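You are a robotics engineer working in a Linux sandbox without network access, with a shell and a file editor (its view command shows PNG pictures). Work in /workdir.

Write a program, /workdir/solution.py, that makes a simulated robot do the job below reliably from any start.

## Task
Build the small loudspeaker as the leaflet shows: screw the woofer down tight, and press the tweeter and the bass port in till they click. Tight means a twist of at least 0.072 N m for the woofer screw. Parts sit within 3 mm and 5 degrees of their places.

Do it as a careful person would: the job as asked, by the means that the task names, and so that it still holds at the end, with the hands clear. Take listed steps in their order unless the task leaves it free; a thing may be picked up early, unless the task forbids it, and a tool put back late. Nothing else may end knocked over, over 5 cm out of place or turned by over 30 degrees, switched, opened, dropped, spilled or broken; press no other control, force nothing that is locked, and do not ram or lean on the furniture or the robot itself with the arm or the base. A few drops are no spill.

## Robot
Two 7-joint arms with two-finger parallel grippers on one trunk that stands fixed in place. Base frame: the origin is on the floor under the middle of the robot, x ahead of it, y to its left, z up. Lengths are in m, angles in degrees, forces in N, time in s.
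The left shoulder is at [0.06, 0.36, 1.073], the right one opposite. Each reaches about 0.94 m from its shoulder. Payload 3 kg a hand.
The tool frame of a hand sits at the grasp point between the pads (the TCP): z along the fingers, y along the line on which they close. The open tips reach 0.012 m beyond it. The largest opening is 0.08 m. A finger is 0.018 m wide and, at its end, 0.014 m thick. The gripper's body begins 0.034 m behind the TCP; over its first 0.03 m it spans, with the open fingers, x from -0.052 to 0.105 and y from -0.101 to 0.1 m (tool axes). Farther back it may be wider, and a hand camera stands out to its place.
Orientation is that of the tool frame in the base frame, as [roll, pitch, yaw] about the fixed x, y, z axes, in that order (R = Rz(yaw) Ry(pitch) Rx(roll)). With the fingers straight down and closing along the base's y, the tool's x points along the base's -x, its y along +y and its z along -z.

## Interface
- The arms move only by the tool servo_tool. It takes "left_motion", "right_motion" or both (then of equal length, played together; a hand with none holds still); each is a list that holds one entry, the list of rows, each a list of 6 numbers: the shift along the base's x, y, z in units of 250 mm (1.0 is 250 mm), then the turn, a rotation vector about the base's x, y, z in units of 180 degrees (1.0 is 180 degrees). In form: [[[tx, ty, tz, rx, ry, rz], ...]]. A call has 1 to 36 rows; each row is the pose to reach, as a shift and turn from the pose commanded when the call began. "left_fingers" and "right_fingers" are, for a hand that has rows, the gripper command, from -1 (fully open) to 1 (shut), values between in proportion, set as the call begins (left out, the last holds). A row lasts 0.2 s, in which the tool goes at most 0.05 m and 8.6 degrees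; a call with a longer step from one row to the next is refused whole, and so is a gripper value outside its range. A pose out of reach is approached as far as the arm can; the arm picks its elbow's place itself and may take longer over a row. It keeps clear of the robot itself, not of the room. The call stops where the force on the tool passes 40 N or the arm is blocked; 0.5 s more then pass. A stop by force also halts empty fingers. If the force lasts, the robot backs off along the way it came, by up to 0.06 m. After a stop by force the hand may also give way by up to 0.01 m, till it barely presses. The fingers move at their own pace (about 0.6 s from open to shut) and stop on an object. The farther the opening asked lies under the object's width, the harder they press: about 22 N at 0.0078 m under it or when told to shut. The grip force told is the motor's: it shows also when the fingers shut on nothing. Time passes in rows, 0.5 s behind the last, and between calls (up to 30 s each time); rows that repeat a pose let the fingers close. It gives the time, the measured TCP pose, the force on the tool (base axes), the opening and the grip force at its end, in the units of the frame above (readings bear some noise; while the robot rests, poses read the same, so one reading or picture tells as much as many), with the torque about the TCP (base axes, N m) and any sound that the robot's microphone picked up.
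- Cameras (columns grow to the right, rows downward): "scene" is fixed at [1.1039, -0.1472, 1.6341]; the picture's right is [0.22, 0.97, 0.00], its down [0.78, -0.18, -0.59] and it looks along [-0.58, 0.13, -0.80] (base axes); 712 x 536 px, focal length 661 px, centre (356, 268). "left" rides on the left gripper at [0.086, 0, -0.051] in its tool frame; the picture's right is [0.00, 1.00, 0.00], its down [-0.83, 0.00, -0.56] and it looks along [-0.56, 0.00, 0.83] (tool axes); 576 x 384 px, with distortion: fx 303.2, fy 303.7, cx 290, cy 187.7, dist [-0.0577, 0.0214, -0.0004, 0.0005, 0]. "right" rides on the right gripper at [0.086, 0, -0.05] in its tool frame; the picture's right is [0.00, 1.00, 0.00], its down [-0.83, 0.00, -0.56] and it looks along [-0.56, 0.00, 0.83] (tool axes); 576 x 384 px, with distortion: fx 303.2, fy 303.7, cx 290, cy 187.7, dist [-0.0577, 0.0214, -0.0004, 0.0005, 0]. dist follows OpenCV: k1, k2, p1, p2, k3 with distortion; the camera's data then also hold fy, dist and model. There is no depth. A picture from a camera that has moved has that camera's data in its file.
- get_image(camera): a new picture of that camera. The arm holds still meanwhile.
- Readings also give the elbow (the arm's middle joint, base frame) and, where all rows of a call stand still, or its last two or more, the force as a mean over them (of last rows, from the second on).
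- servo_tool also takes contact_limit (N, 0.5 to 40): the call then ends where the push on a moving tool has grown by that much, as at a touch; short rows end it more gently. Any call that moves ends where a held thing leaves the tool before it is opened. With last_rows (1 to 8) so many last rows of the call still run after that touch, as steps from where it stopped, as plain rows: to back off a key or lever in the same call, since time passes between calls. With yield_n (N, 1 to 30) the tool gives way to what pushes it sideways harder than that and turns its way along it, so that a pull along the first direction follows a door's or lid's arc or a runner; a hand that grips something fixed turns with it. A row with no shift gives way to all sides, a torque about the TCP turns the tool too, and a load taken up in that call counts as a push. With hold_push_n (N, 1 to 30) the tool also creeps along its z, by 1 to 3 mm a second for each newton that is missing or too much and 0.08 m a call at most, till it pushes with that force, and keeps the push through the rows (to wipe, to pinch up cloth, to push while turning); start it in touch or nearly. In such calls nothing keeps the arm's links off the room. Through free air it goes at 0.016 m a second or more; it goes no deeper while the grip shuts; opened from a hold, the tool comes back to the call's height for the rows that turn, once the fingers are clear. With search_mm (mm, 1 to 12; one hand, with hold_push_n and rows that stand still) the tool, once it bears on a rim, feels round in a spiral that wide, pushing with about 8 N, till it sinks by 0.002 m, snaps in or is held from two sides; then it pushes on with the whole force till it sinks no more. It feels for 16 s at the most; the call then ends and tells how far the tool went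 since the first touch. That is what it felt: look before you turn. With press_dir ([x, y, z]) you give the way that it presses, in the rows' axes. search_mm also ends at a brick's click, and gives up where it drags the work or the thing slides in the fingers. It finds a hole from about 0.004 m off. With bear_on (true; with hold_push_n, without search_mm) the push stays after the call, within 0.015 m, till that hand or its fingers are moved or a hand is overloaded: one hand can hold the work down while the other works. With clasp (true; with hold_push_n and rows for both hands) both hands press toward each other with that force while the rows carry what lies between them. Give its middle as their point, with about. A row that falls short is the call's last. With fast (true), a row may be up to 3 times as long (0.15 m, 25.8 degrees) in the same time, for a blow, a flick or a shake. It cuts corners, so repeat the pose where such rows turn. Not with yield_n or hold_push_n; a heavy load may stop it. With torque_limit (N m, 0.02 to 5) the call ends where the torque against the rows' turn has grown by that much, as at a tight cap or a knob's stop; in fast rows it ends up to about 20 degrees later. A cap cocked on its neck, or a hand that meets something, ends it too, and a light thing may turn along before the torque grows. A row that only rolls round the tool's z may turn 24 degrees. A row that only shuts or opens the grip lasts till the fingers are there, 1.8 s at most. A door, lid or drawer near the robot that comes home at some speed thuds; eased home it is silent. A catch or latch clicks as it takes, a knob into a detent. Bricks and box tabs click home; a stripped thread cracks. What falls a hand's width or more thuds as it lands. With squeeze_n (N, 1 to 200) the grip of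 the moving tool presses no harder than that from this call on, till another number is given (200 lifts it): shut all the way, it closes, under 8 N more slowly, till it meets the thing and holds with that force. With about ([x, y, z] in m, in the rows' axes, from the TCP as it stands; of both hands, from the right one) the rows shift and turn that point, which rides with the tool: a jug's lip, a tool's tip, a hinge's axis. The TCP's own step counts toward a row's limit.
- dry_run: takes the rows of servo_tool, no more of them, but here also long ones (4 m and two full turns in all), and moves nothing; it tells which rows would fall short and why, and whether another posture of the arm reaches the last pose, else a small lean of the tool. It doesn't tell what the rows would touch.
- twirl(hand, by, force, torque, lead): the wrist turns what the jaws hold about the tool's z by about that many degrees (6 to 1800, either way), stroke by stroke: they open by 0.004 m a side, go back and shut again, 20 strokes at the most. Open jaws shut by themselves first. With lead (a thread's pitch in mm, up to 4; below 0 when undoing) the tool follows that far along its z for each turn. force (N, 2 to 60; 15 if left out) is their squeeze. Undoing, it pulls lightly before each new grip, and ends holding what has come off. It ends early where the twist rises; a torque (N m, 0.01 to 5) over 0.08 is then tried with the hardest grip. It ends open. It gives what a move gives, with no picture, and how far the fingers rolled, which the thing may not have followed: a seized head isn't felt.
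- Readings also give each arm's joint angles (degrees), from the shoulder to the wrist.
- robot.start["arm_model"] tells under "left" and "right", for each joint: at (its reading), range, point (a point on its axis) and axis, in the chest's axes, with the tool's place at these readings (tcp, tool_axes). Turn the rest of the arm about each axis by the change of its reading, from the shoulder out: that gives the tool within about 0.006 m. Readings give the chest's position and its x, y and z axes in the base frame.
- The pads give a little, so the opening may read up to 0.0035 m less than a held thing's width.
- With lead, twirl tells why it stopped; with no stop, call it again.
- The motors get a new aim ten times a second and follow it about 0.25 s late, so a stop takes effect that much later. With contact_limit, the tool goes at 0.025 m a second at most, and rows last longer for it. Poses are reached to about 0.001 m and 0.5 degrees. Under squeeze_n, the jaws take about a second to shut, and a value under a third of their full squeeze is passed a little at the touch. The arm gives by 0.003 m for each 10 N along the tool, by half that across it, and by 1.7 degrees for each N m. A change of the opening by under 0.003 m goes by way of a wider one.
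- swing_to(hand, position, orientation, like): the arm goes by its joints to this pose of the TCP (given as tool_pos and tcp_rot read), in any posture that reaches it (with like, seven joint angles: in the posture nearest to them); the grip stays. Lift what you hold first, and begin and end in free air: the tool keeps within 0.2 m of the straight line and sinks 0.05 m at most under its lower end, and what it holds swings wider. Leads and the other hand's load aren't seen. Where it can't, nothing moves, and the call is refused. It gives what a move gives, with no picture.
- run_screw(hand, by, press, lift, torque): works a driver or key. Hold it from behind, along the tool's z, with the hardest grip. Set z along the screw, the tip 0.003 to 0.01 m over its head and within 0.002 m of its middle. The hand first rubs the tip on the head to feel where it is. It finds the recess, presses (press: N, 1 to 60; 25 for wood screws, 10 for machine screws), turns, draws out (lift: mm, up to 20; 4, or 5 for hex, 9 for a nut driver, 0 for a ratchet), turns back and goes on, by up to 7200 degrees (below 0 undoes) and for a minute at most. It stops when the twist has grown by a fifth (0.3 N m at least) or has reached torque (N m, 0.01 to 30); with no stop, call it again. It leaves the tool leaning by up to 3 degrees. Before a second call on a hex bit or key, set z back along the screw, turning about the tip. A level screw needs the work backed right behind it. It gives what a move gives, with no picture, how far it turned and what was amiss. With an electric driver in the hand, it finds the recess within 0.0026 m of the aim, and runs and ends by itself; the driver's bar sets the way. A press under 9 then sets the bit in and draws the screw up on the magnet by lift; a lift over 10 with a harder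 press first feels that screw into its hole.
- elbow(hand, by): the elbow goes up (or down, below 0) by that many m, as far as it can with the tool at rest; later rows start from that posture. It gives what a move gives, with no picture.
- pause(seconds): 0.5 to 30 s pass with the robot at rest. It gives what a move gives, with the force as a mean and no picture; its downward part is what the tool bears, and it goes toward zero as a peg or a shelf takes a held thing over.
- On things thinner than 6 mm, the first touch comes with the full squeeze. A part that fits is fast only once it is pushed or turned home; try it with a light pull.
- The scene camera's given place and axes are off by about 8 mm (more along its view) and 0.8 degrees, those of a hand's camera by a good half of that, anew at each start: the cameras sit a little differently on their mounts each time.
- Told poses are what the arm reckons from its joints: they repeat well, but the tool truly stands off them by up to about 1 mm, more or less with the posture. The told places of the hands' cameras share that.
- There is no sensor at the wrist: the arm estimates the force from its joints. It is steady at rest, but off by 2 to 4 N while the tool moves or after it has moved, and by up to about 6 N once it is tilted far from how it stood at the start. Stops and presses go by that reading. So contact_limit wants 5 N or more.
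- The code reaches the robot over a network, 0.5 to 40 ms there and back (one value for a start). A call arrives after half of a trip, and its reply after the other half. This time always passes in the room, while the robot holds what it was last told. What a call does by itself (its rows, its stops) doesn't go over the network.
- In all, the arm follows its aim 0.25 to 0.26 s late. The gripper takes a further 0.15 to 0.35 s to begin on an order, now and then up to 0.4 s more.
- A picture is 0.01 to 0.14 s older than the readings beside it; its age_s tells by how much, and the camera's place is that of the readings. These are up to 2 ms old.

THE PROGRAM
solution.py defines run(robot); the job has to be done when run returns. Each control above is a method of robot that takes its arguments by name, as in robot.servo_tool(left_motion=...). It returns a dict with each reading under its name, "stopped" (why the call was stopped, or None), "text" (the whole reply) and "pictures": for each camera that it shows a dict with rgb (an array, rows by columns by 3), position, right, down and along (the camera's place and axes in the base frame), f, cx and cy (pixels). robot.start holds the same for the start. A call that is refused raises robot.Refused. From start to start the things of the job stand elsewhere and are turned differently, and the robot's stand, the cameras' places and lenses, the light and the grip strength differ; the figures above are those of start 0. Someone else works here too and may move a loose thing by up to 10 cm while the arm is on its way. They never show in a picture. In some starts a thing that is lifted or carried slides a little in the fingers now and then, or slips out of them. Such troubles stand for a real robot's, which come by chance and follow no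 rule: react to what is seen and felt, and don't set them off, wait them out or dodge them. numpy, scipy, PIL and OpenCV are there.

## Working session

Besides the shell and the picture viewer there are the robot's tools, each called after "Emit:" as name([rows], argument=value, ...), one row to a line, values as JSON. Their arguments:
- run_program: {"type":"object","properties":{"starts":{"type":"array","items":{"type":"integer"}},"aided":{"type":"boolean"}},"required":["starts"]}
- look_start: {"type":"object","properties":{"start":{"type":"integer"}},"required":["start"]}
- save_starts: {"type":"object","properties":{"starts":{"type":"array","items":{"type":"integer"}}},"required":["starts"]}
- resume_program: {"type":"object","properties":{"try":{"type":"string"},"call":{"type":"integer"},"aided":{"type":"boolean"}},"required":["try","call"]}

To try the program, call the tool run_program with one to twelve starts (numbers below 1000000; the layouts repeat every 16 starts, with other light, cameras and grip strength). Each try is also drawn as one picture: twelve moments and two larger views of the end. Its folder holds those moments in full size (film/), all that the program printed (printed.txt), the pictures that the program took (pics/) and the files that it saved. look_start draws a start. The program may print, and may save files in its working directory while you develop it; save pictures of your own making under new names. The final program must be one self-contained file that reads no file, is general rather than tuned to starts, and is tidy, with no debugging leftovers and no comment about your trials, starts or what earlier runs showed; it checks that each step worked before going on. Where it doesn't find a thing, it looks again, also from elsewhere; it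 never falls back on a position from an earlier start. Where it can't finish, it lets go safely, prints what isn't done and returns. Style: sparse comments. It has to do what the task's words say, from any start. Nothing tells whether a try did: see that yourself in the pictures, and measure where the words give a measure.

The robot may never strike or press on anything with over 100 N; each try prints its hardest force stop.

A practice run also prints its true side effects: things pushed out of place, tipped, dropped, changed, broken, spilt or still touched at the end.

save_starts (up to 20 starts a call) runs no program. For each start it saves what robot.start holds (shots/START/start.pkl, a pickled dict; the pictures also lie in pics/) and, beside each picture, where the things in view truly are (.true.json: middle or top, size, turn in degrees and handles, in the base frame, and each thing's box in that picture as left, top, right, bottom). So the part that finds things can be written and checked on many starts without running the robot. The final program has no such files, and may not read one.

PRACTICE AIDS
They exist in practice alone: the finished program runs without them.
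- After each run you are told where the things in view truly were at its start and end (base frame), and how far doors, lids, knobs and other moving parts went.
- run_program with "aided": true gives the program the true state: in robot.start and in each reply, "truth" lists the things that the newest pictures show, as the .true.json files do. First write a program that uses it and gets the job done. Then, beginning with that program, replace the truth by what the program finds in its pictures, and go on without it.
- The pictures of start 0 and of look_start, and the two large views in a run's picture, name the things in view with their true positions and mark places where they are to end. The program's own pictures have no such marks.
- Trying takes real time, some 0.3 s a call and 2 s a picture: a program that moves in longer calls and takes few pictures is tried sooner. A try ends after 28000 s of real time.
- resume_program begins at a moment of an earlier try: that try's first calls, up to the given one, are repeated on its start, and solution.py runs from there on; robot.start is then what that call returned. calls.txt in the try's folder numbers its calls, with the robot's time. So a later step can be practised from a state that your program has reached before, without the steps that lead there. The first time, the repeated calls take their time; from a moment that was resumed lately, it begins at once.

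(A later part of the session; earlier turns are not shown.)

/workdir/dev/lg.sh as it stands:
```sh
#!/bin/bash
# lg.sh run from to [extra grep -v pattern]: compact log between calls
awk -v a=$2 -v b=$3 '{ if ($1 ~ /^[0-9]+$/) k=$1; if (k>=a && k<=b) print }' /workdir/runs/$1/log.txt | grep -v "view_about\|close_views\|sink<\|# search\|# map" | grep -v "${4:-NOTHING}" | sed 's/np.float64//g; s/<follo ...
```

Emit:
run_program(starts=[104,111,112,113,114,115,116,117,119], aided=true)

```text
start 104: the program ran to its end; ended at 1074 s after 560 calls; force stops 1, the hardest at 40 N; side effects: none; picture: runs/068_start104/film.png
truly, at the start (base frame, m): loudspeaker cabinet middle [0.559, -0.022, 0.78], turned -3.0 degrees; woofer middle [0.426, 0.009, 0.753], turned -14.0 degrees; woofer screw middle [0.651, -0.151, 0.74], turned 115.0 degrees; woofer screw middle [0.514, 0.113, 0.74], turned -147.0 degrees; woofer screw middle [0.642, 0.065, 0.74], turned 39.0 degrees; woofer screw middle [0.76, 0.016, 0.74], turned -2.0 degrees; tweeter middle [0.467, 0.127, 0.742], turned 103.0 degrees; bass port middle [0.454, -0.113, 0.762], turned 7.0 degrees; loudspeaker leaflet middle [0.64, 0.356, 0.863], turned 14.0 degrees; electric cross screwdriver middle [0.723, 0.137, 0.889], turned 8.0 degrees; way bar (green end pushed in: it drives in; red: o middle [0.723, 0.133, 0.838], slid to 0.005 (shut -0.005, open 0.005); electric cross screwdriver shaft middle [0.723, 0.138, 0.785], turned to -0.0 degrees (shut 0.0, open 360.0); yellow screwdriver block middle [0.722, 0.138, 0.765], turned 8.0 degrees; cross screwdriver middle [0.74, -0.099, 0.745], turned -1.0 degrees
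truly, at the end (base frame, m): loudspeaker cabinet middle [0.558, -0.02, 0.78], turned -6.0 degrees; woofer middle [0.558, -0.02, 0.819], turned -5.0 degrees; woofer screw middle [0.585, -0.054, 0.827], turned -68.0 degrees; woofer screw middle [0.53, 0.014, 0.827], turned 76.0 degrees; woofer screw middle [0.592, 0.008, 0.827], turned -80.0 degrees; woofer screw middle [0.524, -0.048, 0.827], turned -5.0 degrees; tweeter middle [0.564, 0.047, 0.827], turned 146.0 degrees; bass port middle [0.551, -0.086, 0.803], turned -29.0 degrees
truly, parts that move: way bar (green end pushed in: it drives in; red: o slides from -5 (shut) to 5 (open) mm: 5 at the start, 5 to 5 on the way, 5 at the end; electric cross screwdriver shaft turns from 0 (shut) to 360 (open) degrees: -0 at the start, -10521.1 to -0 on the way, -10521.1 at the end
  call 111 move<follow_route<travel<aim<g ['heard: thud', 'stopped in row 22 (right hand): the held thing left the tool; the commanded pose is now th']
Setback: Trouble('the screw left the fingers') call 112 pic 33 ['fit', 'gauge_beside', 'aim', 'travel', 'go', 'follow_route', 'move', 'servo']
Setback: Trouble('the driver is not where it was seen') call 312 pic 78 ['put_back', 'drag', 'grasp', 'locate']
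  call 400 run_down<drive ['stopped in row 1 (left hand): the force on the tool passed its limit at 40 N (the readings']
  call 447 move<follow_route<travel<aim<i ['stopped in row 7 (left hand): the held thing left the tool; the commanded pose is now the ']
Setback: Trouble('the tweeter left the fingers') call 448 pic 101 ['fit', 'insert', 'aim', 'travel', 'go', 'follow_route', 'move', 'servo']
  call 478 move<follow_route<travel<aim<i ['stopped in row 7 (left hand): the held thing left the tool; the commanded pose is now the ']
Setback: Trouble('the tweeter left the fingers') call 479 pic 112 ['fit', 'insert', 'aim', 'travel', 'go', 'follow_route', 'move', 'servo']
The loudspeaker is built.
calls 560 t 1074.2

start 111: the program ran to its end; ended at 707 s after 380 calls; force stops 0; side effects: none; picture: runs/068_start111/film.png
truly, at the start (base frame, m): loudspeaker cabinet middle [0.551, 0.005, 0.78], turned 0.0 degrees; woofer middle [0.411, 0.013, 0.753], turned 33.0 degrees; woofer screw middle [0.825, 0.045, 0.74], turned -161.0 degrees; woofer screw middle [0.6, 0.146, 0.74], turned -3.0 degrees; woofer screw middle [0.54, 0.161, 0.74], turned -84.0 degrees; woofer screw middle [0.742, 0.017, 0.74], turned -9.0 degrees; tweeter middle [0.496, 0.198, 0.742], turned -89.0 degrees; bass port middle [0.409, -0.091, 0.762], turned 62.0 degrees; loudspeaker leaflet middle [0.612, 0.35, 0.863], turned -1.0 degrees; electric cross screwdriver middle [0.732, 0.117, 0.889], turned -6.0 degrees; way bar (green end pushed in: it drives in; red: o middle [0.732, 0.112, 0.838], slid to 0.005 (shut -0.005, open 0.005); cross screwdriver middle [0.729, -0.118, 0.745], turned 2.0 degrees; electric cross screwdriver shaft middle [0.732, 0.118, 0.785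], turned to -0.0 degrees (shut 0.0, open 360.0); woofer screw block middle [0.715, -0.027, 0.742], turned 0.0 degrees; yellow screwdriver block middle [0.732, 0.118, 0.765], turned -6.0 degrees
truly, at the end (base frame, m): loudspeaker cabinet middle [0.551, 0.004, 0.78], turned 0.0 degrees; woofer middle [0.551, 0.005, 0.819], turned 0.0 degrees; woofer screw middle [0.52, -0.026, 0.827], turned 145.0 degrees; woofer screw middle [0.582, -0.027, 0.827], turned -69.0 degrees; woofer screw middle [0.52, 0.036, 0.827], turned -166.0 degrees; woofer screw middle [0.582, 0.035, 0.827], turned 40.0 degrees; tweeter middle [0.551, 0.071, 0.827], turned -97.0 degrees; bass port middle [0.551, -0.063, 0.803], turned 2.0 degrees
truly, parts that move: way bar (green end pushed in: it drives in; red: o slides from -5 (shut) to 5 (open) mm: 5 at the start, 5 to 5 on the way, 5 at the end; electric cross screwdriver shaft turns from 0 (shut) to 360 (open) degrees: -0 at the start, -9944.8 to -0 on the way, -9944.8 at the end
  call 51 retreat<travel<reach<close_vie ['left hand out of reach, approached as far as the arm can: row 14 (row 14: the arm is stret']
  call 299 move<follow_route<travel<aim<i ['stopped in row 7 (left hand): the held thing left the tool; the commanded pose is now the ']
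Setback: Trouble('the tweeter left the fingers') call 300 pic 61 ['fit', 'insert', 'aim', 'travel', 'go', 'follow_route', 'move', 'servo']
The loudspeaker is built.
calls 380 t 707.4

start 112: the program ran to its end; ended at 664 s after 384 calls; force stops 3, the hardest at 40 N; side effects: none; picture: runs/068_start112/film.png
truly, at the start (base frame, m): loudspeaker cabinet middle [0.555, -0.012, 0.78], turned 0.0 degrees; woofer middle [0.404, -0.02, 0.753], turned 114.0 degrees; woofer screw middle [0.566, -0.139, 0.74], turned 154.0 degrees; woofer screw middle [0.489, 0.136, 0.74], turned -74.0 degrees; woofer screw middle [0.629, 0.003, 0.74], turned 1.0 degrees; woofer screw middle [0.482, -0.067, 0.74], turned -170.0 degrees; tweeter middle [0.394, 0.14, 0.742], turned 108.0 degrees; bass port middle [0.421, 0.076, 0.762], turned 168.0 degrees; electric cross screwdriver middle [0.764, 0.071, 0.889], turned 26.0 degrees; loudspeaker leaflet middle [0.674, 0.306, 0.863], turned 15.0 degrees; way bar (green end pushed in: it drives in; red: o middle [0.767, 0.066, 0.838], slid to 0.005 (shut -0.005, open 0.005); electric cross screwdriver shaft middle [0.764, 0.071, 0.785], turned to -0.0 degrees (shut 0.0, open 360.0); yellow screwdriver block middle [0.764, 0.071, 0.765], turned 26.0 degrees; power valve middle [0.899, 0.068, 0.804], turned -75.0 degrees; woofer screw block middle [0.715, -0.027, 0.742], turned 0.0 degrees; power valve middle [0.899, -0.012, 0.804], turned -130.0 degrees
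truly, at the end (base frame, m): loudspeaker cabinet middle [0.527, -0.013, 0.78], turned 0.0 degrees; woofer middle [0.527, -0.013, 0.819], turned 179.0 degrees; woofer screw middle [0.558, -0.044, 0.827], turned 78.0 degrees; woofer screw middle [0.496, 0.018, 0.827], turned 72.0 degrees; woofer screw middle [0.558, 0.018, 0.827], turned -32.0 degrees; woofer screw middle [0.496, -0.044, 0.827], turned -65.0 degrees; tweeter middle [0.527, 0.054, 0.827], turned -162.0 degrees; bass port middle [0.527, -0.08, 0.803], turned 153.0 degrees
truly, parts that move: way bar (green end pushed in: it drives in; red: o slides from -5 (shut) to 5 (open) mm: 5 at the start, 5 to 5 on the way, 5 at the end; electric cross screwdriver shaft turns from 0 (shut) to 360 (open) degrees: -0 at the start, -10186.2 to -0 on the way, -10186.2 at the end
  call 287 run_down<drive ['stopped in row 27 (left hand): the force on the tool passed its limit at 40 N (the reading']
  call 304 run_down<drive ['stopped in row 7 (left hand): the force on the tool passed its limit at 40 N (the readings']
  call 308 run_down<drive ['stopped in row 3 (left hand): the force on the tool passed its limit at 40 N (the readings']
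The loudspeaker is built.
calls 384 t 664.0

start 113: the program ran to its end; ended at 694 s after 369 calls; force stops 1, the hardest at 40 N; side effects: none; picture: runs/068_start113/film.png
truly, at the start (base frame, m): loudspeaker cabinet middle [0.555, -0.012, 0.78], turned 0.0 degrees; woofer middle [0.42, 0.03, 0.753], turned -175.0 degrees; woofer screw middle [0.631, 0.127, 0.74], turned -6.0 degrees; woofer screw middle [0.843, -0.062, 0.74], turned 62.0 degrees; woofer screw middle [0.719, -0.137, 0.74], turned -67.0 degrees; tweeter middle [0.52, 0.165, 0.742], turned -166.0 degrees; bass port middle [0.384, -0.053, 0.762], turned -177.0 degrees; loudspeaker leaflet middle [0.633, 0.342, 0.863], turned 4.0 degrees; electric cross screwdriver middle [0.722, 0.127, 0.889], turned -9.0 degrees; way bar (green end pushed in: it drives in; red: o middle [0.721, 0.123, 0.838], slid to 0.005 (shut -0.005, open 0.005); electric cross screwdriver shaft middle [0.722, 0.128, 0.785], turned to -0.0 degrees (shut 0.0, open 360.0); cross screwdriver middle [0.74, -0.1, 0.745], turned 0.0 degrees; yellow screwdriver block middle [0.722, 0.128, 0.765], turned -9.0 degrees; woofer screw block middle [0.715, -0.027, 0.742], turned 0.0 degrees
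truly, at the end (base frame, m): loudspeaker cabinet middle [0.549, -0.01, 0.78], turned -9.0 degrees; woofer middle [0.549, -0.01, 0.819], turned -99.0 degrees; woofer screw middle [0.523, 0.025, 0.827], turned 56.0 degrees; woofer screw middle [0.513, -0.036, 0.827], turned -66.0 degrees; woofer screw middle [0.584, 0.016, 0.827], turned 89.0 degrees; woofer screw middle [0.575, -0.046, 0.827], turned -116.0 degrees; tweeter middle [0.559, 0.056, 0.827], turned -65.0 degrees; bass port middle [0.538, -0.076, 0.803], turned 98.0 degrees
truly, parts that move: way bar (green end pushed in: it drives in; red: o slides from -5 (shut) to 5 (open) mm: 5 at the start, 5 to 5 on the way, 5 at the end; electric cross screwdriver shaft turns from 0 (shut) to 360 (open) degrees: -0 at the start, -10412.2 to -0 on the way, -10412.2 at the end
  call 237 run_down<drive ['stopped in row 27 (left hand): the force on the tool passed its limit at 40 N (the reading']
The loudspeaker is built.
calls 369 t 694.0

start 114: the program ran to its end; ended at 772 s after 409 calls; force stops 3, the hardest at 40 N; side effects: none; picture: runs/068_start114/film.png
truly, at the start (base frame, m): loudspeaker cabinet middle [0.555, -0.012, 0.78], turned 0.0 degrees; woofer middle [0.407, 0.024, 0.753], turned -15.0 degrees; woofer screw middle [0.602, -0.134, 0.74], turned -101.0 degrees; woofer screw middle [0.513, 0.121, 0.74], turned -165.0 degrees; woofer screw middle [0.64, 0.066, 0.74], turned 26.0 degrees; woofer screw middle [0.809, -0.039, 0.74], turned 111.0 degrees; tweeter middle [0.415, 0.197, 0.742], turned -67.0 degrees; bass port middle [0.458, -0.108, 0.762], turned -94.0 degrees; electric cross screwdriver middle [0.659, 0.146, 0.889], turned -7.0 degrees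; loudspeaker leaflet middle [0.567, 0.363, 0.863], turned 4.0 degrees; way bar (green end pushed in: it drives in; red: o middle [0.658, 0.141, 0.838], slid to 0.005 (shut -0.005, open 0.005); cross screwdriver middle [0.733, -0.095, 0.745], turned -6.0 degrees; electric cross screwdriver shaft middle [0.659, 0.147, 0.785], turned to -0.0 degrees (shut 0.0, open 360.0); yellow screwdriver block middle [0.659, 0.147, 0.765], turned -7.0 degrees; woofer screw block middle [0.715, -0.027, 0.742], turned 0.0 degrees; driver valve middle [0.899, -0.092, 0.786], turned -115.0 degrees
truly, at the end (base frame, m): loudspeaker cabinet middle [0.556, -0.012, 0.78], turned 1.0 degrees; woofer middle [0.556, -0.011, 0.819], turned 1.0 degrees; woofer screw middle [0.526, -0.043, 0.827], turned -101.0 degrees; woofer screw middle [0.525, 0.019, 0.827], turned 83.0 degrees; woofer screw middle [0.587, 0.02, 0.827], turned 94.0 degrees; woofer screw middle [0.588, -0.042, 0.827], turned 133.0 degrees; tweeter middle [0.556, 0.055, 0.827], turned -52.0 degrees; bass port middle [0.557, -0.079, 0.803], turned 42.0 degrees
truly, parts that move: way bar (green end pushed in: it drives in; red: o slides from -5 (shut) to 5 (open) mm: 5 at the start, 5 to 5 on the way, 5 at the end; electric cross screwdriver shaft turns from 0 (shut) to 360 (open) degrees: -0 at the start, -10465.8 to -0 on the way, -10465.8 at the end
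  call 255 run_down<drive ['stopped in row 2 (left hand): the force on the tool passed its limit at 40 N (the readings']
  call 257 run_down<drive ['stopped in row 4 (left hand): the force on the tool passed its limit at 40 N (the readings']
  call 269 run_down<drive ['stopped in row 30 (left hand): the force on the tool passed its limit at 40 N (the reading']
Setback: Trouble('the tweeter is not where it was seen') call 328 pic 65 ['fit', 'fetch', 'take', 'grasp', 'locate']
The loudspeaker is built.
calls 409 t 771.5

start 115: the program ran to its end; ended at 701 s after 401 calls; force stops 2, the hardest at 40 N; side effects: none; picture: runs/068_start115/film.png
truly, at the start (base frame, m): loudspeaker cabinet middle [0.527, -0.002, 0.78], turned 3.0 degrees; woofer middle [0.538, 0.168, 0.753], turned -91.0 degrees; woofer screw middle [0.365, -0.05, 0.74], turned 75.0 degrees; woofer screw middle [0.61, 0.133, 0.74], turned -167.0 degrees; woofer screw middle [0.607, -0.142, 0.74], turned 38.0 degrees; woofer screw middle [0.628, 0.029, 0.74], turned 100.0 degrees; tweeter middle [0.411, 0.141, 0.742], turned 161.0 degrees; bass port middle [0.389, -0.006, 0.762], turned 173.0 degrees; loudspeaker leaflet middle [0.576, 0.328, 0.863], turned 2.0 degrees; electric cross screwdriver middle [0.717, 0.112, 0.889], turned -17.0 degrees; way bar (green end pushed in: it drives in; red: o middle [0.715, 0.108, 0.838], slid to 0.005 (shut -0.005, open 0.005); electric cross screwdriver shaft middle [0.717, 0.113, 0.785], turned to -0.0 degrees (shut 0.0, open 360.0); yellow screwdriver block middle [0.717, 0.113, 0.765], turned -17.0 degrees; cross screwdriver middle [0.74, -0.1, 0.745], turned -11.0 degrees; woofer screw block middle [0.715, -0.027, 0.742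], turned 0.0 degrees
truly, at the end (base frame, m): loudspeaker cabinet middle [0.527, -0.002, 0.78], turned 3.0 degrees; woofer middle [0.527, -0.003, 0.819], turned -86.0 degrees; woofer screw middle [0.494, 0.027, 0.827], turned -105.0 degrees; woofer screw middle [0.556, 0.03, 0.827], turned -53.0 degrees; woofer screw middle [0.497, -0.035, 0.827], turned 123.0 degrees; woofer screw middle [0.559, -0.031, 0.827], turned -41.0 degrees; tweeter middle [0.523, 0.065, 0.827], turned -121.0 degrees; bass port middle [0.53, -0.069, 0.803], turned 116.0 degrees
truly, parts that move: way bar (green end pushed in: it drives in; red: o slides from -5 (shut) to 5 (open) mm: 5 at the start, 5 to 5 on the way, 5 at the end; electric cross screwdriver shaft turns from 0 (shut) to 360 (open) degrees: -0 at the start, -9874.2 to -0 on the way, -9874.2 at the end
  call 292 run_down<drive ['stopped in row 6 (left hand): the force on the tool passed its limit at 40 N (the readings']
  call 305 run_down<drive ['stopped in row 7 (left hand): the force on the tool passed its limit at 40 N (the readings']
The loudspeaker is built.
calls 401 t 701.3

start 116: the program ran to its end; ended at 676 s after 366 calls; force stops 0; side effects: none; picture: runs/068_start116/film.png
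truly, at the start (base frame, m): loudspeaker cabinet middle [0.555, -0.012, 0.78], turned 0.0 degrees; woofer middle [0.429, -0.017, 0.753], turned -84.0 degrees; woofer screw middle [0.447, 0.144, 0.74], turned 47.0 degrees; woofer screw middle [0.596, 0.128, 0.74], turned 179.0 degrees; woofer screw middle [0.545, -0.137, 0.74], turned -87.0 degrees; woofer screw middle [0.811, -0.063, 0.74], turned 147.0 degrees; tweeter middle [0.374, -0.115, 0.742], turned -115.0 degrees; bass port middle [0.396, 0.127, 0.762], turned -122.0 degrees; electric cross screwdriver middle [0.741, 0.073, 0.889], turned 23.0 degrees; loudspeaker leaflet middle [0.621, 0.322, 0.863], turned 14.0 degrees; way bar (green end pushed in: it drives in; red: o middle [0.743, 0.069, 0.838], slid to 0.005 (shut -0.005, open 0.005); electric cross screwdriver shaft middle [0.741, 0.074, 0.785], turned to -0.0 degrees (shut 0.0, open 360.0); yellow screwdriver block middle [0.741, 0.074, 0.765], turned 23.0 degrees; power valve middle [0.899, 0.068, 0.804], turned -75.0 degrees; cross screwdriver middle [0.74, -0.1, 0.745], turned 0.0 degrees; woofer screw block middle [0.715, -0.027, 0.742], turned 0.0 degrees
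truly, at the end (base frame, m): loudspeaker cabinet middle [0.555, -0.012, 0.78], turned 0.0 degrees; woofer middle [0.555, -0.012, 0.819], turned -90.0 degrees; woofer screw middle [0.524, 0.019, 0.827], turned -162.0 degrees; woofer screw middle [0.586, 0.019, 0.827], turned 13.0 degrees; woofer screw middle [0.524, -0.043, 0.827], turned -45.0 degrees; woofer screw middle [0.586, -0.043, 0.827], turned 147.0 degrees; tweeter middle [0.555, 0.055, 0.827], turned 50.0 degrees; bass port middle [0.555, -0.079, 0.803], turned -32.0 degrees
truly, parts that move: way bar (green end pushed in: it drives in; red: o slides from -5 (shut) to 5 (open) mm: 5 at the start, 5 to 5 on the way, 5 at the end; electric cross screwdriver shaft turns from 0 (shut) to 360 (open) degrees: -0 at the start, -9890.5 to -0 on the way, -9890.5 at the end
The loudspeaker is built.
calls 366 t 676.4

start 117: the program ran to its end; ended at 777 s after 414 calls; force stops 1, the hardest at 40 N; side effects: none; picture: runs/068_start117/film.png
truly, at the start (base frame, m): loudspeaker cabinet middle [0.555, 0.096, 0.78], turned 1.0 degrees; woofer middle [0.4, 0.014, 0.753], turned 36.0 degrees; woofer screw middle [0.789, 0.166, 0.74], turned 147.0 degrees; woofer screw middle [0.469, 0.103, 0.74], turned -138.0 degrees; woofer screw middle [0.664, 0.109, 0.74], turned 28.0 degrees; woofer screw middle [0.552, 0.251, 0.74], turned -162.0 degrees; tweeter middle [0.438, 0.205, 0.742], turned -2.0 degrees; bass port middle [0.418, 0.106, 0.762], turned -75.0 degrees; loudspeaker leaflet middle [0.577, 0.401, 0.863], turned 5.0 degrees; electric cross screwdriver middle [0.689, 0.186, 0.889], turned -16.0 degrees; cross screwdriver middle [0.737, -0.004, 0.745], turned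 6.0 degrees; way bar (green end pushed in: it drives in; red: o middle [0.688, 0.182, 0.838], slid to 0.005 (shut -0.005, open 0.005); electric cross screwdriver shaft middle [0.689, 0.187, 0.785], turned to -0.0 degrees (shut 0.0, open 360.0); driver valve middle [0.899, 0.008, 0.786], turned -115.0 degrees; woofer screw block middle [0.715, 0.073, 0.742], turned 0.0 degrees; yellow screwdriver block middle [0.69, 0.187, 0.765], turned -16.0 degrees
truly, at the end (base frame, m): loudspeaker cabinet middle [0.553, 0.094, 0.78], turned 0.0 degrees; woofer middle [0.553, 0.093, 0.819], turned 1.0 degrees; woofer screw middle [0.584, 0.063, 0.827], turned 177.0 degrees; woofer screw middle [0.522, 0.063, 0.827], turned 155.0 degrees; woofer screw middle [0.583, 0.125, 0.827], turned 82.0 degrees; woofer screw middle [0.521, 0.125, 0.827], turned -76.0 degrees; tweeter middle [0.552, 0.161, 0.828], turned 31.0 degrees; bass port middle [0.386, -0.013, 0.762], turned -75.0 degrees; electric cross screwdriver middle [0.668, 0.193, 0.889], turned -12.0 degrees
truly, parts that move: way bar (green end pushed in: it drives in; red: o slides from -5 (shut) to 5 (open) mm: 5 at the start, 5 to 5 on the way, 5 at the end; electric cross screwdriver shaft turns from 0 (shut) to 360 (open) degrees: -0 at the start, -9772.4 to -0 on the way, -9772.4 at the end
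Setback: Trouble('the driver is not where it was seen') call 219 pic 51 ['put_back', 'drag', 'grasp', 'locate']
  call 308 run_down<drive ['stopped in row 4 (left hand): the force on the tool passed its limit at 40 N (the readings']
Setback: NoWay('no way to press the tweeter') call 344 pic 74 ['press_home']
Setback: NoWay('no way to press the tweeter') call 367 pic 83 ['press_home']
Setback: NoWay('no way to press the tweeter') call 389 pic 92 ['press_home']
Setback: NoWay('no way to press the tweeter') call 412 pic 101 ['press_home']
Not done: press the tweeter home; set the bass port in; press the bass port home.
calls 414 t 777.2

start 119: the program ran to its end; ended at 792 s after 489 calls; force stops 3, the hardest at 40 N; side effects: none; picture: runs/068_start119/film.png
truly, at the start (base frame, m): loudspeaker cabinet middle [0.555, 0.038, 0.78], turned 0.0 degrees; woofer middle [0.426, 0.023, 0.753], turned -69.0 degrees; woofer screw middle [0.84, 0.074, 0.74], turned -51.0 degrees; woofer screw middle [0.485, -0.104, 0.74], turned 88.0 degrees; woofer screw middle [0.594, 0.17, 0.74], turned -57.0 degrees; woofer screw middle [0.597, -0.085, 0.74], turned -87.0 degrees; tweeter middle [0.43, 0.142, 0.742], turned 0.0 degrees; bass port middle [0.472, 0.228, 0.762], turned -21.0 degrees; electric cross screwdriver middle [0.72, 0.196, 0.889], turned 6.0 degrees; loudspeaker leaflet middle [0.632, 0.391, 0.863], turned -4.0 degrees; way bar (green end pushed in: it drives in; red: o middle [0.721, 0.191, 0.838], slid to 0.005 (shut -0.005, open 0.005); electric cross screwdriver shaft middle [0.72, 0.196, 0.785], turned to -0.0 degrees (shut 0.0, open 360.0); yellow screwdriver block middle [0.72, 0.197, 0.765], turned 6.0 degrees; cross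 screwdriver middle [0.731, -0.058, 0.745], turned -7.0 degrees; woofer screw block middle [0.715, 0.023, 0.742], turned 0.0 degrees
truly, at the end (base frame, m): loudspeaker cabinet middle [0.551, 0.037, 0.78], turned -5.0 degrees; woofer middle [0.552, 0.037, 0.819], turned -95.0 degrees; woofer screw middle [0.58, 0.003, 0.827], turned -39.0 degrees; woofer screw middle [0.518, 0.008, 0.827], turned 0.0 degrees; woofer screw middle [0.585, 0.065, 0.827], turned -12.0 degrees; woofer screw middle [0.523, 0.07, 0.827], turned 5.0 degrees; tweeter middle [0.557, 0.103, 0.827], turned 53.0 degrees; bass port middle [0.546, -0.03, 0.803], turned 32.0 degrees
truly, parts that move: way bar (green end pushed in: it drives in; red: o slides from -5 (shut) to 5 (open) mm: 5 at the start, 5 to 5 on the way, 5 at the end; electric cross screwdriver shaft turns from 0 (shut) to 360 (open) degrees: -0 at the start, -10151.9 to -0 on the way, -10151.9 at the end
  call 374 run_down<drive ['stopped in row 10 (left hand): the force on the tool passed its limit at 40 N (the reading']
  call 391 run_down<drive ['stopped in row 3 (left hand): the force on the tool passed its limit at 40 N (the readings']
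  call 393 run_down<drive ['stopped in row 3 (left hand): the force on the tool passed its limit at 40 N (the readings']
The loudspeaker is built.
calls 489 t 791.9
```

```bash
cd /workdir; W=190 dev/lg.sh 068_start117 205 346 "run_down\|feel\|rise" | head -120
```

```text
205 pic 48 left fit
   # locate 0.83 cabinet err [-0.7  0.   0. ] yaw 0.4 tilt 0.0/0
   # in_seat 0.63 screw err [-0.8 -0.3 -0.3] yaw 86.4 tilt 0.1/0 off [ 0.2 -0.1 -0.3] 0.0
206 l move<reach<approach<grasp<drag<put_back [0.5006,0.1261,0.8743] [-179.6,-2.7,131.6] w0.0298 q[17,12,11,136,-5,35,-17] 
207 l move<reach<approach<grasp<drag<put_back [0.4932,0.155,0.8575] [-179.9,0.3,-178.8] w0.0298 q[20,11,5,142,-2,27,28] 
208 pic 49 left grasp<drag<put_back
   # locate 0.64 cabinet err [-0.8 -1.4  0. ] yaw 0.4 tilt 0.0/0
211 l fingers<grasp<drag<put_back [0.4933,0.1538,0.8276] [180.0,0.3,-178.5] w0.0198 q[21,16,4,141,-3,23,29] 
212 l fingers<grasp<drag<put_back [0.4933,0.1538,0.8276] [180.0,0.3,-178.6] w0.0198 q[21,16,4,141,-3,23,30] 
213 l move<drag<put_back [0.5517,0.184,0.8275] [179.9,0.0,-179.4] w0.0198 q[16,20,3,133,-3,27,22] 
214 l fingers<release<drag<put_back [0.5516,0.184,0.8275] [179.9,0.1,-179.4] w0.0309 q[16,20,3,133,-3,27,22] 
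216 pic 50 left drag<put_back
   # locate 0.60 cabinet err [-1.2 -1.2  0. ] yaw 0.4 tilt 0.0/0
217 l move<reach<approach<grasp<drag<put_back [0.5525,0.1849,0.9919] [179.9,0.0,-178.9] w0.0309 q[15,1,4,129,0,49,21] 
218 l move<reach<approach<grasp<drag<put_back [0.6457,0.1848,0.9605] [-179.9,0.0,162.6] w0.0638 q[13,18,4,112,-1,50,0] 
219 pic 51 left grasp<drag<put_back
   # locate raised Trouble('the driver is not where it was seen') last share 0.18
   # SETBACK Trouble('the driver is not where it was seen') 
242 l move<reach<approach<grasp<take<fetch<drive [0.6702,0.1854,0.9788] [179.9,-3.0,155.6] w0.0638 q[20,22,-4,102,1,59,-9] 
243 l move<reach<approach<grasp<take<fetch<drive [0.665,0.1894,0.9611] [-179.9,0.2,167.2] w0.0638 q[21,20,-5,108,2,52,1] 
244 pic 61 left grasp<take<fetch<drive
   # locate 0.49 driver err [-0.9 -1.4 -0. ] yaw -1.0 tilt 0.0/1
247 l fingers<grasp<take<fetch<drive [0.6649,0.1889,0.93] [179.8,0.4,167.2] w0.0419 q[21,23,-5,109,2,48,1] 
248 l fingers<grasp<take<fetch<drive [0.6649,0.1889,0.93] [179.8,0.4,167.2] w0.0419 q[21,23,-5,109,2,48,1] 
249 pic 62 left take<fetch<drive
   # gripped 0.68 driver err [-1. -1. -0.] yaw 0.5 tilt 1.1/1 hand [-12.8  -0.4   0.2]
   # place (0,(165.0),0)
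250 l move<aim<drive [0.6649,0.1879,1.0493] [179.8,0.3,167.2] w0.0419 q[21,15,-5,102,1,62,2] 
251 l move<aim<drive [0.5217,0.063,1.0504] [-179.0,0.2,165.2] w0.0419 q[30,1,3,120,1,58,17] 
252 pic 63 left aim<drive
   # locate 0.78 cabinet err [-1.5 -0.4  0. ] yaw 0.5 tilt 0.0/0
   # held 0.73 driver err [-0.4 -0.7  0. ] yaw 0.1 tilt 0.2/0
253 l move<aim<drive [0.5206,0.0631,1.0504] [-179.0,0.1,165.7] w0.0419 q[30,1,3,121,1,58,18] 
   # place (0,(164.99999999999997),0)
266 l move<aim<drive [0.5829,0.1258,1.0497] [-179.2,0.4,165.9] w0.0419 q[25,5,-1,116,1,59,9] 
267 pic 64 left aim<drive
   # locate 0.87 cabinet err [-1.4 -1.   0. ] yaw 0.4 tilt 0.0/0
   # held 0.69 driver err [-0.3 -0.4 -0.5] yaw 0.0 tilt 0.3/1
268 l move<aim<drive [0.5824,0.1253,1.0507] [-179.1,0.4,165.4] w0.0419 q[25,5,-1,115,1,59,9] 
   # place (0,(164.99999999999997),0)
280 l move<aim<drive [0.5208,0.1252,1.0503] [-179.5,0.8,165.4] w0.0419 q[26,-4,1,127,1,56,12] 
281 pic 65 left aim<drive
   # locate 0.78 cabinet err [-1.3 -0.9  0. ] yaw 0.4 tilt 0.0/0
   # held 0.73 driver err [-0.4 -0.9 -0.4] yaw -0.5 tilt 0.5/1
282 l move<aim<drive [0.5205,0.1253,1.0502] [-179.2,1.2,165.4] w0.0419 q[26,-5,1,128,1,56,12] 
   # place (0,(165.0),0)
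295 l move<aim<drive [0.5825,0.064,1.0502] [-179.4,1.6,165.7] w0.0419 q[27,9,3,110,0,59,15] 
296 pic 66 left aim<drive
   # locate 0.87 cabinet err [-1.3 -0.8  0. ] yaw 0.4 tilt 0.0/0
   # held 0.73 driver err [-0.5 -0.3 -0.5] yaw -0.4 tilt 0.4/0
297 l move<aim<drive [0.5836,0.0635,1.0501] [-179.5,1.1,165.2] w0.0419 q[27,10,3,110,0,60,15] 
   # place (0,(-0.29060171870571594),0)
310 l move<aim<insert<stow_driver [0.6652,0.1925,1.0083] [180.0,1.5,167.6] w0.0419 q[17,16,-2,107,1,56,3] 
311 pic 67 left aim<insert<stow_driver
   # locate 0.86 stand err [-1.  -0.5 -0. ] yaw -0.3 tilt 0.0/0
   # held 0.77 driver err [ 0.  -0.5 -0.9] yaw -0.2 tilt 0.2/0
312 l move<aim<insert<stow_driver [0.6645,0.1933,1.0071] [-179.5,1.5,167.3] w0.0419 q[17,16,-2,107,1,55,2] 
318 l fingers<release<stow_driver [0.6659,0.1938,0.9295] [-179.5,1.5,167.3] w0.053 q[17,22,-2,110,1,46,2] 
320 pic 68 left stow_driver
   # locate 0.57 driver err [-0.9 -1.  -0. ] yaw -1.8 tilt 0.0/1
   # in_seat 0.64 screw err [-1.  -1.1 -0.5] yaw 25.4 tilt 0.2/0 off [ 0.1 -0.2 -0.5] -0.0
   # in_seat 0.60 screw err [-0.3 -0.4  0.4] yaw -81.6 tilt 0.1/0 off [0.2 0.2 0.4] -0.0
   # in_seat 0.61 screw err [-0.7 -0.5 -0.2] yaw 76.4 tilt 0.1/0 off [-0.2  0.5 -0.2] -0.0
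   # in_seat 0.59 screw err [-1.  -0.6  0.1] yaw 3.4 tilt 0.1/0 off [ 0.1 -0.   0.1] 0.0
326 l move<reach<approach<grasp<take [0.4348,0.2037,0.7842] [179.7,-30.2,30.4] w0.0579 q[7,17,16,149,-101,28,-31] 
327 pic 71 left grasp<take
   # locate 0.76 tweeter err [-0.6 -0.4  0.5] yaw 2.0 tilt 0.0/0
330 l fingers<grasp<take [0.4351,0.2028,0.7543] [179.9,-30.3,30.3] w0.041 q[8,23,15,146,-106,30,-25] 
331 l fingers<grasp<take [0.4351,0.2028,0.7543] [179.9,-30.3,30.3] w0.041 q[8,23,15,146,-106,30,-25] 
332 pic 72 left take
   # gripped 0.64 tweeter err [-1.3 -0.6 -0.4] yaw 2.0 tilt 0.0/0 hand [-149.7   30.3    0.1]
   # place (0,(30.000000000000036),(0.006))
333 l move<aim [0.4347,0.2028,0.8743] [179.9,-30.2,30.3] w0.041 q[7,-2,17,156,-76,24,-55] 
334 l move<aim [0.5503,0.1579,0.8689] [179.6,-30.5,60.8] w0.041 q[11,19,18,128,-53,47,-49] 
335 pic 73 left aim
   # locate 0.40 cabinet err [-1.5 -0.2  0. ] yaw 0.2 tilt 0.0/0
   # held 0.71 tweeter err [-0.7 -0.1  0. ] yaw 1.3 tilt 0.3/0
336 l move<aim [0.5501,0.1581,0.8676] [-179.7,-30.5,60.5] w0.041 q[11,19,18,128,-53,48,-50] 
342 l fingers<release<fit [0.5505,0.1577,0.8461] [-179.7,-30.5,60.5] w0.052 q[12,22,18,127,-56,47,-47] 
344 pic 74 left fit
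   # locate 0.41 cabinet err [-1.2 -0.1 -0. ] yaw 0.2 tilt 0.0/0
   # in_seat 0.81 tweeter err [-0.3 -0.2  1.1] yaw -30.8 tilt 0.1/0 off [ 0.1 -0.5  0.6] 0.0
   # SETBACK NoWay('no way to press the tweeter') 
```

View /workdir/runs/068_start117/film.png

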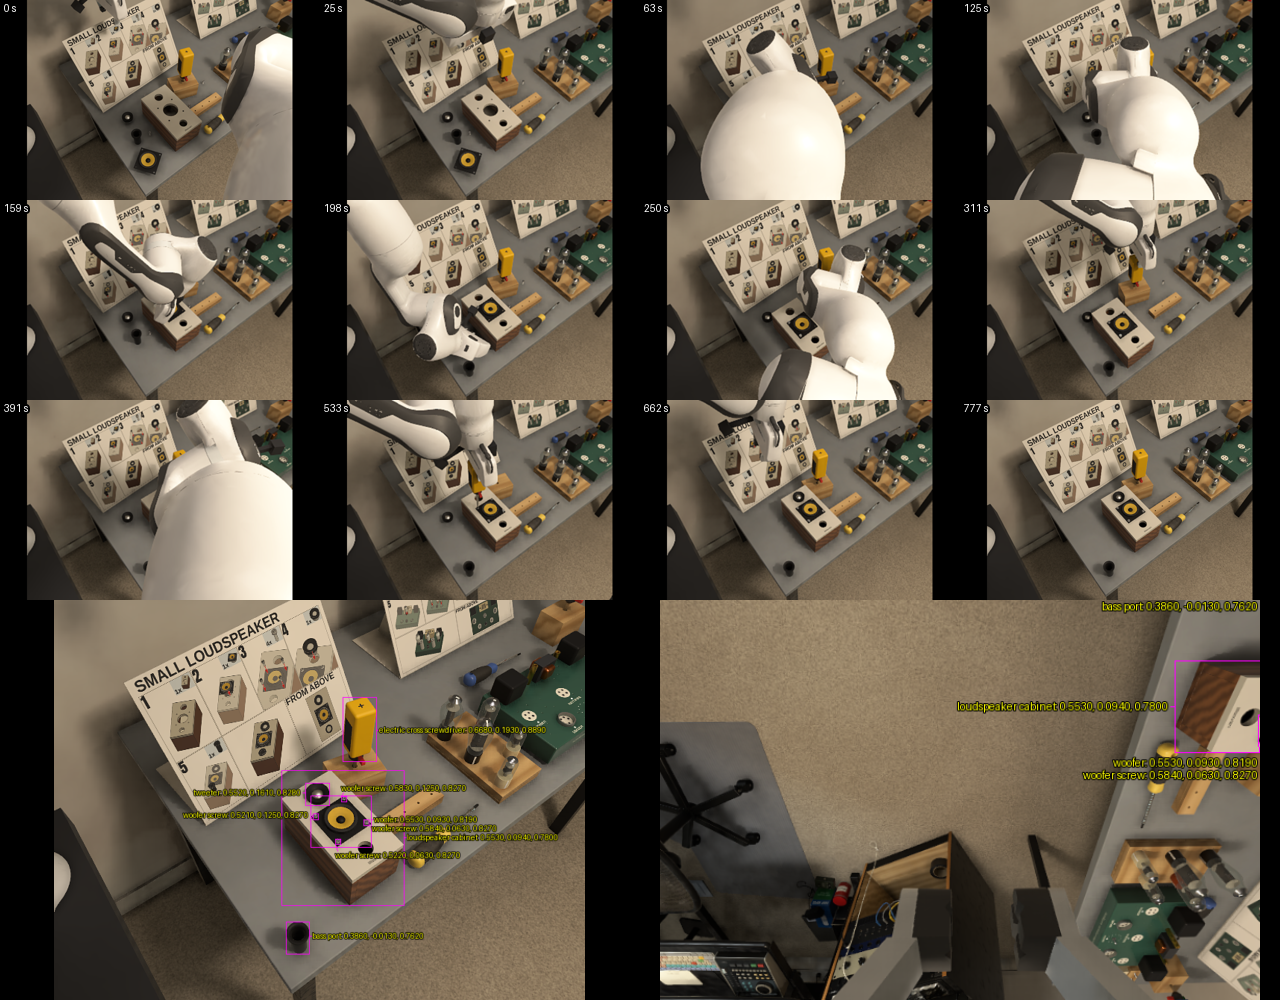

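```bash
cd /workdir; cat src/d4_bench.py; grep -n "drag" runs/068_start117/log.txt | grep "move<drag" | cut -c1-140;  grep -n "drag" runs/068_start104/log.txt | grep "move<drag\|fingers<grasp" | cut -c1-140; grep -A3 "SETBACK Trouble('the driver is not" runs/068_start104/log.txt | head; grep "# map" runs/068_start104/log.txt | cut -c1-420
```

```text
# ---------------------------------------------------------------- the map of the table

@dataclass(frozen=True)
class Seat:
    """A part's place in the cabinet (mm): its foot when home, how much higher it first rests, and the hole's mouth."""
    kind: str
    foot: tuple
    proud: float
    mouth: float

    def at(self, above=0.0):
        return np.add(self.foot, UP * above) * MM

    @property
    def depth(self):
        return (self.mouth - self.foot[2] - self.proud) * MM


WOOFER = Seat('woofer', (0, 0, 66), 0, 100)
SCREWS = [Seat('screw', (x, y, 87), 5, 103) for x, y in ((-31, -31), (31, 31), (-31, 31), (31, -31))]
TWEETER = Seat('tweeter', (0, 67.5, 85), 1, 100)
PORT = Seat('port', (0, -67.5, 40), 1, 100)
SEATS = [WOOFER, *SCREWS, TWEETER, PORT]
HOLSTER = np.array([0, 0, 6]) * MM
LETTERING = np.array([0, -90, 100]) * MM
PARTS = ('woofer', 'port', 'tweeter', 'screw')
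HEAVY = ('cabinet', 'stand')


class Bench:
    def __init__(self):
        self.things, self.doubts, self.misses = [], [], []
        self.filled, self.fast = set(), set()
        self.table = Thing('table', np.array([1.02, 0, TABLE]))
        self.corners, self.floor = None, np.zeros((0, 2), np.float32)

    def all(self, kind):
        return [thing for thing in self.things if thing.kind == kind]

    def one(self, kind):
        if not self.all(kind):
            raise Trouble('the %s is not in sight' % kind)
        return self.all(kind)[0]

    def lacking(self, kind, held):
        """How many parts of a kind are neither in the cabinet, nor on the map, nor among the held kinds."""
        empty = [seat for seat in SEATS if seat.kind == kind and seat not in self.filled]
        return max(0, len(empty) - len(self.all(kind)) - held.count(kind))

    def rider(self, seat):
        cabinet = self.one('cabinet')
        return Thing(seat.kind, cabinet.world(seat.at(seat.proud * (seat not in self.fast))), cabinet.R)

    def train(self, base):
        """A heavy thing and what moves with it; the last of them is its handle."""
        return [base] + [driver for driver in self.all('driver') if base.kind == 'stand' and driver.upright]

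    def slid(self, base, goal):
        return [thing.within(base.p, base.R).carried(goal.p, goal.R) for thing in self.train(base)]

    def others(self, *without):
        """What may hide a thing or show behind it."""
        seats = [seat for seat in SEATS if seat in self.filled and seat not in without]
        return [thing for thing in self.things if thing.kind in LOOKS and thing not in without] + [
            self.rider(seat) for seat in seats]

    def obstacles(self, *without):
        """All but the table; the parts in the cabinet go with it."""
        seats = SEATS if any(thing.kind == 'cabinet' for thing in without) else ()
        return self.others(*without, *seats) + self.all('wall') + [thing for _, thing in self.doubts]

    def room(self, points):
        """How far the points keep inside the part of the table that is in use."""
        return min(min(cv2.pointPolygonTest(self.floor, tuple(point), True) for point in points[:, :2]) + 0.025,
                   (points[:, :2] - self.corners[0]).min(), (self.corners[1] - points[:, :2]).min())

    def find_cabinet(self, views):
        riders = [self.rider(seat) for seat in self.filled]
        fits = [near(cabinet, views, riders, 8, (-3, 0, 3)) for cabinet in self.all('cabinet')]
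        share, cabinet = best(search('cabinet', views, [], TABLE, 1, 1, fits) or [(0, None)])
        if share < LIKELY:
            raise Trouble('the cabinet is not in sight')
        ways = [refine(spun(cabinet, angle), views, riders, spread_of(3, 3, 3, 0, 0, 2)) for angle in (0, 180)]
        if self.filled:
            ways = [(thing.R[:, 0] @ self.one('cabinet').R[:, 0], thing) for _, thing in ways]
        cabinet = best(ways)[1]
        return replace(cabinet, p=np.r_[cabinet.p[:2], TABLE])

    def align(self, views):
        """Takes up each view's own small error by shifting it till the cabinet shows where the map has it."""
        cabinet = self.one('cabinet')
        for view in views:
            share, seen = refine(cabinet, [view], self.others(cabinet), spread_of(3, 3, 0, 0, 0, 1), width=4)
            if share > SURE:
                view.eye = view.eye + cabinet.p - seen.p

    def map_large(self, views, held):
        """Finds all but the parts anew; held lists the kinds that are in a hand."""
        cabinet, before = self.find_cabinet(views), self.things
        self.things, self.doubts = [cabinet], []
        self.align(views)
        for kind in ('leaflet', 'stand', 'driver', 'block', 'rack', 'hand driver'):
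            if kind in held:
                continue
            fits = [self.in_stand(views)] if kind == 'driver' and self.all('stand') else []
            if not fits or fits[0][0] < LIKELY:
                fits = search(kind, views, self.others(), TABLE, 1 if kind == 'leaflet' else self.on_table())
            self.things += [thing for share, thing in fits[:1] if share > LIKELY] or [
                thing for thing in before if thing.kind == kind and kind not in GRIPS]
            if kind == 'leaflet':
                self.corners = table_top(views, self.others())
        back = max([0.44] + [thing.bounds()[1][1] - 0.17 for thing in self.all('leaflet')])
        self.things.append(Thing('wall', np.array([0, back + 0.07, TABLE])))

    def on_table(self):
        return ((FIELD > self.corners[0] - 0.005) & (FIELD < self.corners[1])).all(-1)

    def in_stand(self, views):
        stand = self.one('stand')
        return near(Thing('driver', stand.world(HOLSTER), stand.R), views, self.others(), 3, range(0, 360, 15))

    def search_part(self, kind, views, region, count, guesses):
        """Fits of parts on the table or on the cabinet, best first; one counts more that stands where it stood."""
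        known = self.others()
        top = (self.one('cabinet').distance(level_at(TABLE + 0.01).reshape(-1, 3)) < 0).reshape(region.shape)
        fits = [weighed(near(guess, views, known, 3), views, known) for guess in guesses if guess.kind == kind]
        fits = [(share + 0.1 * (share > 0.2), thing) for share, thing in fits]
        for level, where in ((TABLE, region & ~top), (TABLE + 0.1, region & top)):
            fits = search(kind, views, known, level, where, count, fits)
        return [fit for fit in fits if (centre(fit[1])[:2] > self.corners[0] - 3 * MM).all()]

    def map_parts(self, views, before, held, sure):
        """Finds the loose parts; those that are not sure enough, and screws that have moved, become doubts."""
        def plain(screw):
            return stands(screw) and (not len(self.floor) or any(length(screw.p - old.p) < 4 * MM for old in before))

        region = self.on_table() & (length(FIELD - self.one('cabinet').p[:2]) < 0.4)
        for kind in PARTS:
            count = self.lacking(kind, held)
            fits = self.search_part(kind, views, region, count, before)[:count + 5] if count else []
            self.things += [thing for share, thing in fits[:count] if share > sure and (kind != 'screw' or plain(thing))]
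            if self.lacking(kind, held):
                self.doubts += [(share, thing) for share, thing in fits if share > 0.18 and thing not in self.things]
        outlines = [thing.outline()[:, :2] for thing in self.others()]
        self.floor = cv2.convexHull(np.float32(np.vstack([self.floor, *outlines])))[:, 0]

    def search_near(self, doubt, views):
        """The best fit, if any, that close views give at or near a doubtful part.

        It counts little on the cabinet's lettering and where the fingers have found nothing."""
        spot = centre(doubt)
        if doubt.kind == 'screw':
            fits = [search_screw(views, self.others(), TABLE + 0.1 * (spot[2] > TABLE + 0.08), spot[:2])]
        else:
            fits = self.search_part(doubt.kind, views, length(FIELD - spot[:2]) < 0.02, 1, [])[:1]
        decoys = np.array([self.one('cabinet').world(LETTERING), *self.misses])
        return [(share if length(decoys - centre(thing)).min() > 0.017 else min(share, LIKELY + 0.01), thing)
                for share, thing in fits]

    def in_seat(self, seat, views):
        """How well a part shows at a seat, and where it is."""
        rider, others = self.rider(seat), self.others(seat)
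        turns = [(0, 0, 0)]
        if seat is WOOFER:
            turns += [(0, 0, yaw) for yaw in span(42, 6)]
        elif seat in SCREWS and seat not in self.fast:
            turns += [turn(way) @ [12, 0, 0] for way in range(0, 360, 45)]
        starts = [nudged(rider, spread_of(0, 0, 0, *by), rider.world(UP * seat.depth), np.eye(3)) for by in turns]
        start = best([slide(start, views, others, changes_of(z=span(1))) for start in starts], 0.05)[1]
        return track(start, views, others, spread_of(0.7, 0.7, 1.5, 1, 1, 2), changes_of(z=range(-5, 11)))

    def check_seat(self, seat, views):
        """Notes whether a seat is filled; a part that sits askew in it counts as loose."""
        share, part = self.in_seat(seat, views)
        rider = self.rider(seat)
        off = part.within(rider.p, rider.R)
        if share > (FAIR if seat in SCREWS and (len(views) > 1 or length(off.p) < 0.7 * MM) else SURE):
            beside = length(off.world(UP * seat.depth)[:2]) > 3 * MM
            if beside or off.p[2] > 3 * MM or seat is WOOFER and abs(off.yaw) > 2.5:
                self.things.append(part)
            else:
                self.filled.add(seat)

    def locate(self, views, thing, *held):
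        """Brings the place of a thing that rests up to date."""
        turning = np.clip(np.degrees(1.5 * MM / LOOKS[thing.kind].radius), 2, 6)
        changes = changes_of(span(7), span(7), yaw=span(9 * (thing.kind == 'stand'), 3))
        share, seen = track(thing, views, self.others(thing) + list(held), spread_of(1.5, 1.5, 0, 0, 0, turning),
                            changes, (centre(thing), np.eye(3)))
        if share < (FAINT if not thing.upright else LIKELY if thing.kind in ('screw', 'cabinet', 'port') else FAIR):
            raise Trouble('the %s is not where it was seen' % thing.kind)
        thing.p, thing.R = seen.p, seen.R
170:134 t239.2 l move<drag<make_room<fetch<fit [0.4932, 0.1549, 0.8271] [179.9, -0.3, -178.5] w0.0198 F[2.7, 1.6, 0.1] q[22, 16, 3, 141, -2,
222:174 t307.5 l move<drag<make_room<fetch<fit [0.6441, 0.185, 0.9302] [179.9, 0.4, 164.0] w0.0419 F[2.4, -0.4, 0.6] q[17, 20, 0, 114, 0, 46
273:213 t369.4 l move<drag<put_back [0.5517, 0.184, 0.8275] [179.9, 0.0, -179.4] w0.0198 F[-4.0, -2.3, 0.4] q[16, 20, 3, 133, -3, 27, 22] 
239:197 t393.1 l fingers<grasp<drag<make_room<fetch<fit [0.7238, 0.1383, 0.9296] [179.9, -0.2, -172.5] w0.042 F[-0.4, -0.8, -1.2] q[11, 35, 
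240:198 t394.6 l fingers<grasp<drag<make_room<fetch<fit [0.7238, 0.1383, 0.9296] [179.9, -0.2, -172.5] w0.042 F[-0.8, -0.5, -1.2] q[11, 35, 
241:199 t397.3 l move<drag<make_room<fetch<fit [0.7536, 0.1684, 0.9296] [-179.8, -0.5, -172.5] w0.042 F[-1.6, -1.6, 0.9] q[9, 39, 8, 82, -6,
291:237 t455.2 r fingers<grasp<drag<make_room<fetch<fit [0.5639, 0.0681, 0.8269] [-179.9, -0.1, 177.1] w0.02 F[-1.3, -0.2, 2.3] q[27, 39, 15
292:238 t456.7 r fingers<grasp<drag<make_room<fetch<fit [0.5639, 0.0681, 0.8269] [180.0, -0.1, 177.1] w0.02 F[-1.7, 0.3, 2.7] q[27, 39, 15, 
293:239 t461.4 r move<drag<make_room<fetch<fit [0.4832, 0.0471, 0.8265] [-180.0, 0.2, -159.0] w0.02 F[3.6, -0.9, -0.2] q[23, 30, 20, 119, -1
371:304 t571.9 l fingers<grasp<drag<put_back [0.4839, 0.0464, 0.8271] [179.9, 0.1, -158.9] w0.02 F[-1.2, 1.0, -1.2] q[37, 21, 0, 132, 0, 27,
372:305 t573.4 l fingers<grasp<drag<put_back [0.4839, 0.0464, 0.8271] [179.9, 0.1, -158.8] w0.02 F[-1.8, 0.2, 0.1] q[37, 21, 0, 132, 0, 27, 
373:306 t578.1 l move<drag<put_back [0.5643, 0.0693, 0.8271] [180.0, -0.1, 177.1] w0.02 F[-1.2, -1.0, -0.5] q[26, 28, 4, 120, -3, 32, 29] 
415:341 t644.7 l fingers<grasp<drag<put_back [0.752, 0.169, 0.9298] [179.7, 0.0, -153.8] w0.042 F[-1.1, -0.5, -0.7] q[21, 38, -7, 84, 5, 58,
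416:342 t646.2 l fingers<grasp<drag<put_back [0.752, 0.169, 0.9298] [179.7, 0.1, -153.8] w0.042 F[-0.8, -0.3, -0.6] q[21, 38, -7, 84, 5, 58,
417:343 t648.7 l move<drag<put_back [0.7266, 0.1409, 0.9299] [179.6, 0.6, -153.8] w0.042 F[2.1, 0.5, 0.3] q[24, 35, -6, 89, 4, 56, 42] 
   # SETBACK Trouble('the driver is not where it was seen') 
313 t586.4 l move<follow_route<park<travel<reach<view_about<survey<look_round [0.7528, 0.1674, 0.9743] [179.9, -0.1, -171.9] w0.0641 F[-1.1, 0.4, -0.8] q[16, 36, -1, 81, 1, 63, 23] 
314 t589.1 l move<follow_route<park<travel<reach<view_about<survey<look_round [0.4998, 0.3097, 1.2901] [179.9, 0.3, -179.8] w0.0641 F[1.1, -0.5, -0.2] q[11, -19, -4, 107, -1, 92, 8] 
315 t592.5 r move<follow_route<travel<reach<view_about<survey<look_round [0.5223, 0.0196, 1.1445] [179.9, -20.0, -180.0] w0.0302 F[-0.4, 1.9, 1.1] q[9, 21, 33, 82, 2, 96, 41] 
   # map [('cabinet', [560.0, -22.0]), ('leaflet', [666.0, 263.0]), ('stand', [724.0, 139.0]), ('driver', [723.0, 137.0]), ('block', [716.0, -27.0]), ('rack', [938.0, -12.0]), ('hand driver', [639.0, -97.0]), ('wall', [0.0, 534.0]), ('woofer', [427.0, 9.0]), ('port', [455.0, -114.0]), ('tweeter', [467.0, 128.0]), ('screw', [515.0, 113.0]), ('screw', [652.0, -151.0])] doubts [(np.float64(0.44), 'screw', [762.0, 16.0, 
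   # map [('cabinet', [560.0, -22.0]), ('leaflet', [666.0, 262.0]), ('stand', [724.0, 139.0]), ('driver', [724.0, 137.0]), ('block', [717.0, -27.0]), ('rack', [938.0, -12.0]), ('hand driver', [639.0, -97.0]), ('wall', [0.0, 534.0]), ('port', [455.0, -113.0]), ('tweeter', [468.0, 128.0]), ('screw', [515.0, 113.0]), ('screw', [643.0, 64.0])] doubts [(np.float64(0.43), 'screw', [540.0, -56.0, 833.0], 95), (np.float64(0.
   # map [('cabinet', [560.0, -21.0]), ('leaflet', [666.0, 262.0]), ('stand', [750.0, 168.0]), ('driver', [752.0, 168.0]), ('block', [716.0, -27.0]), ('rack', [938.0, -12.0]), ('hand driver', [639.0, -97.0]), ('wall', [0.0, 534.0]), ('port', [455.0, -113.0]), ('tweeter', [468.0, 128.0])] doubts []
   # map [('cabinet', [558.0, -20.0]), ('leaflet', [666.0, 262.0]), ('stand', [730.0, 143.0]), ('driver', [727.0, 139.0]), ('block', [716.0, -27.0]), ('rack', [938.0, -11.0]), ('hand driver', [639.0, -97.0]), ('wall', [0.0, 534.0]), ('port', [455.0, -114.0]), ('tweeter', [469.0, 141.0])] doubts []
   # map [('cabinet', [558.0, -20.0]), ('leaflet', [666.0, 262.0]), ('stand', [729.0, 142.0]), ('driver', [726.0, 139.0]), ('block', [716.0, -27.0]), ('rack', [937.0, -12.0]), ('hand driver', [639.0, -98.0]), ('wall', [0.0, 534.0]), ('port', [455.0, -114.0]), ('tweeter', [462.0, 146.0])] doubts []
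```

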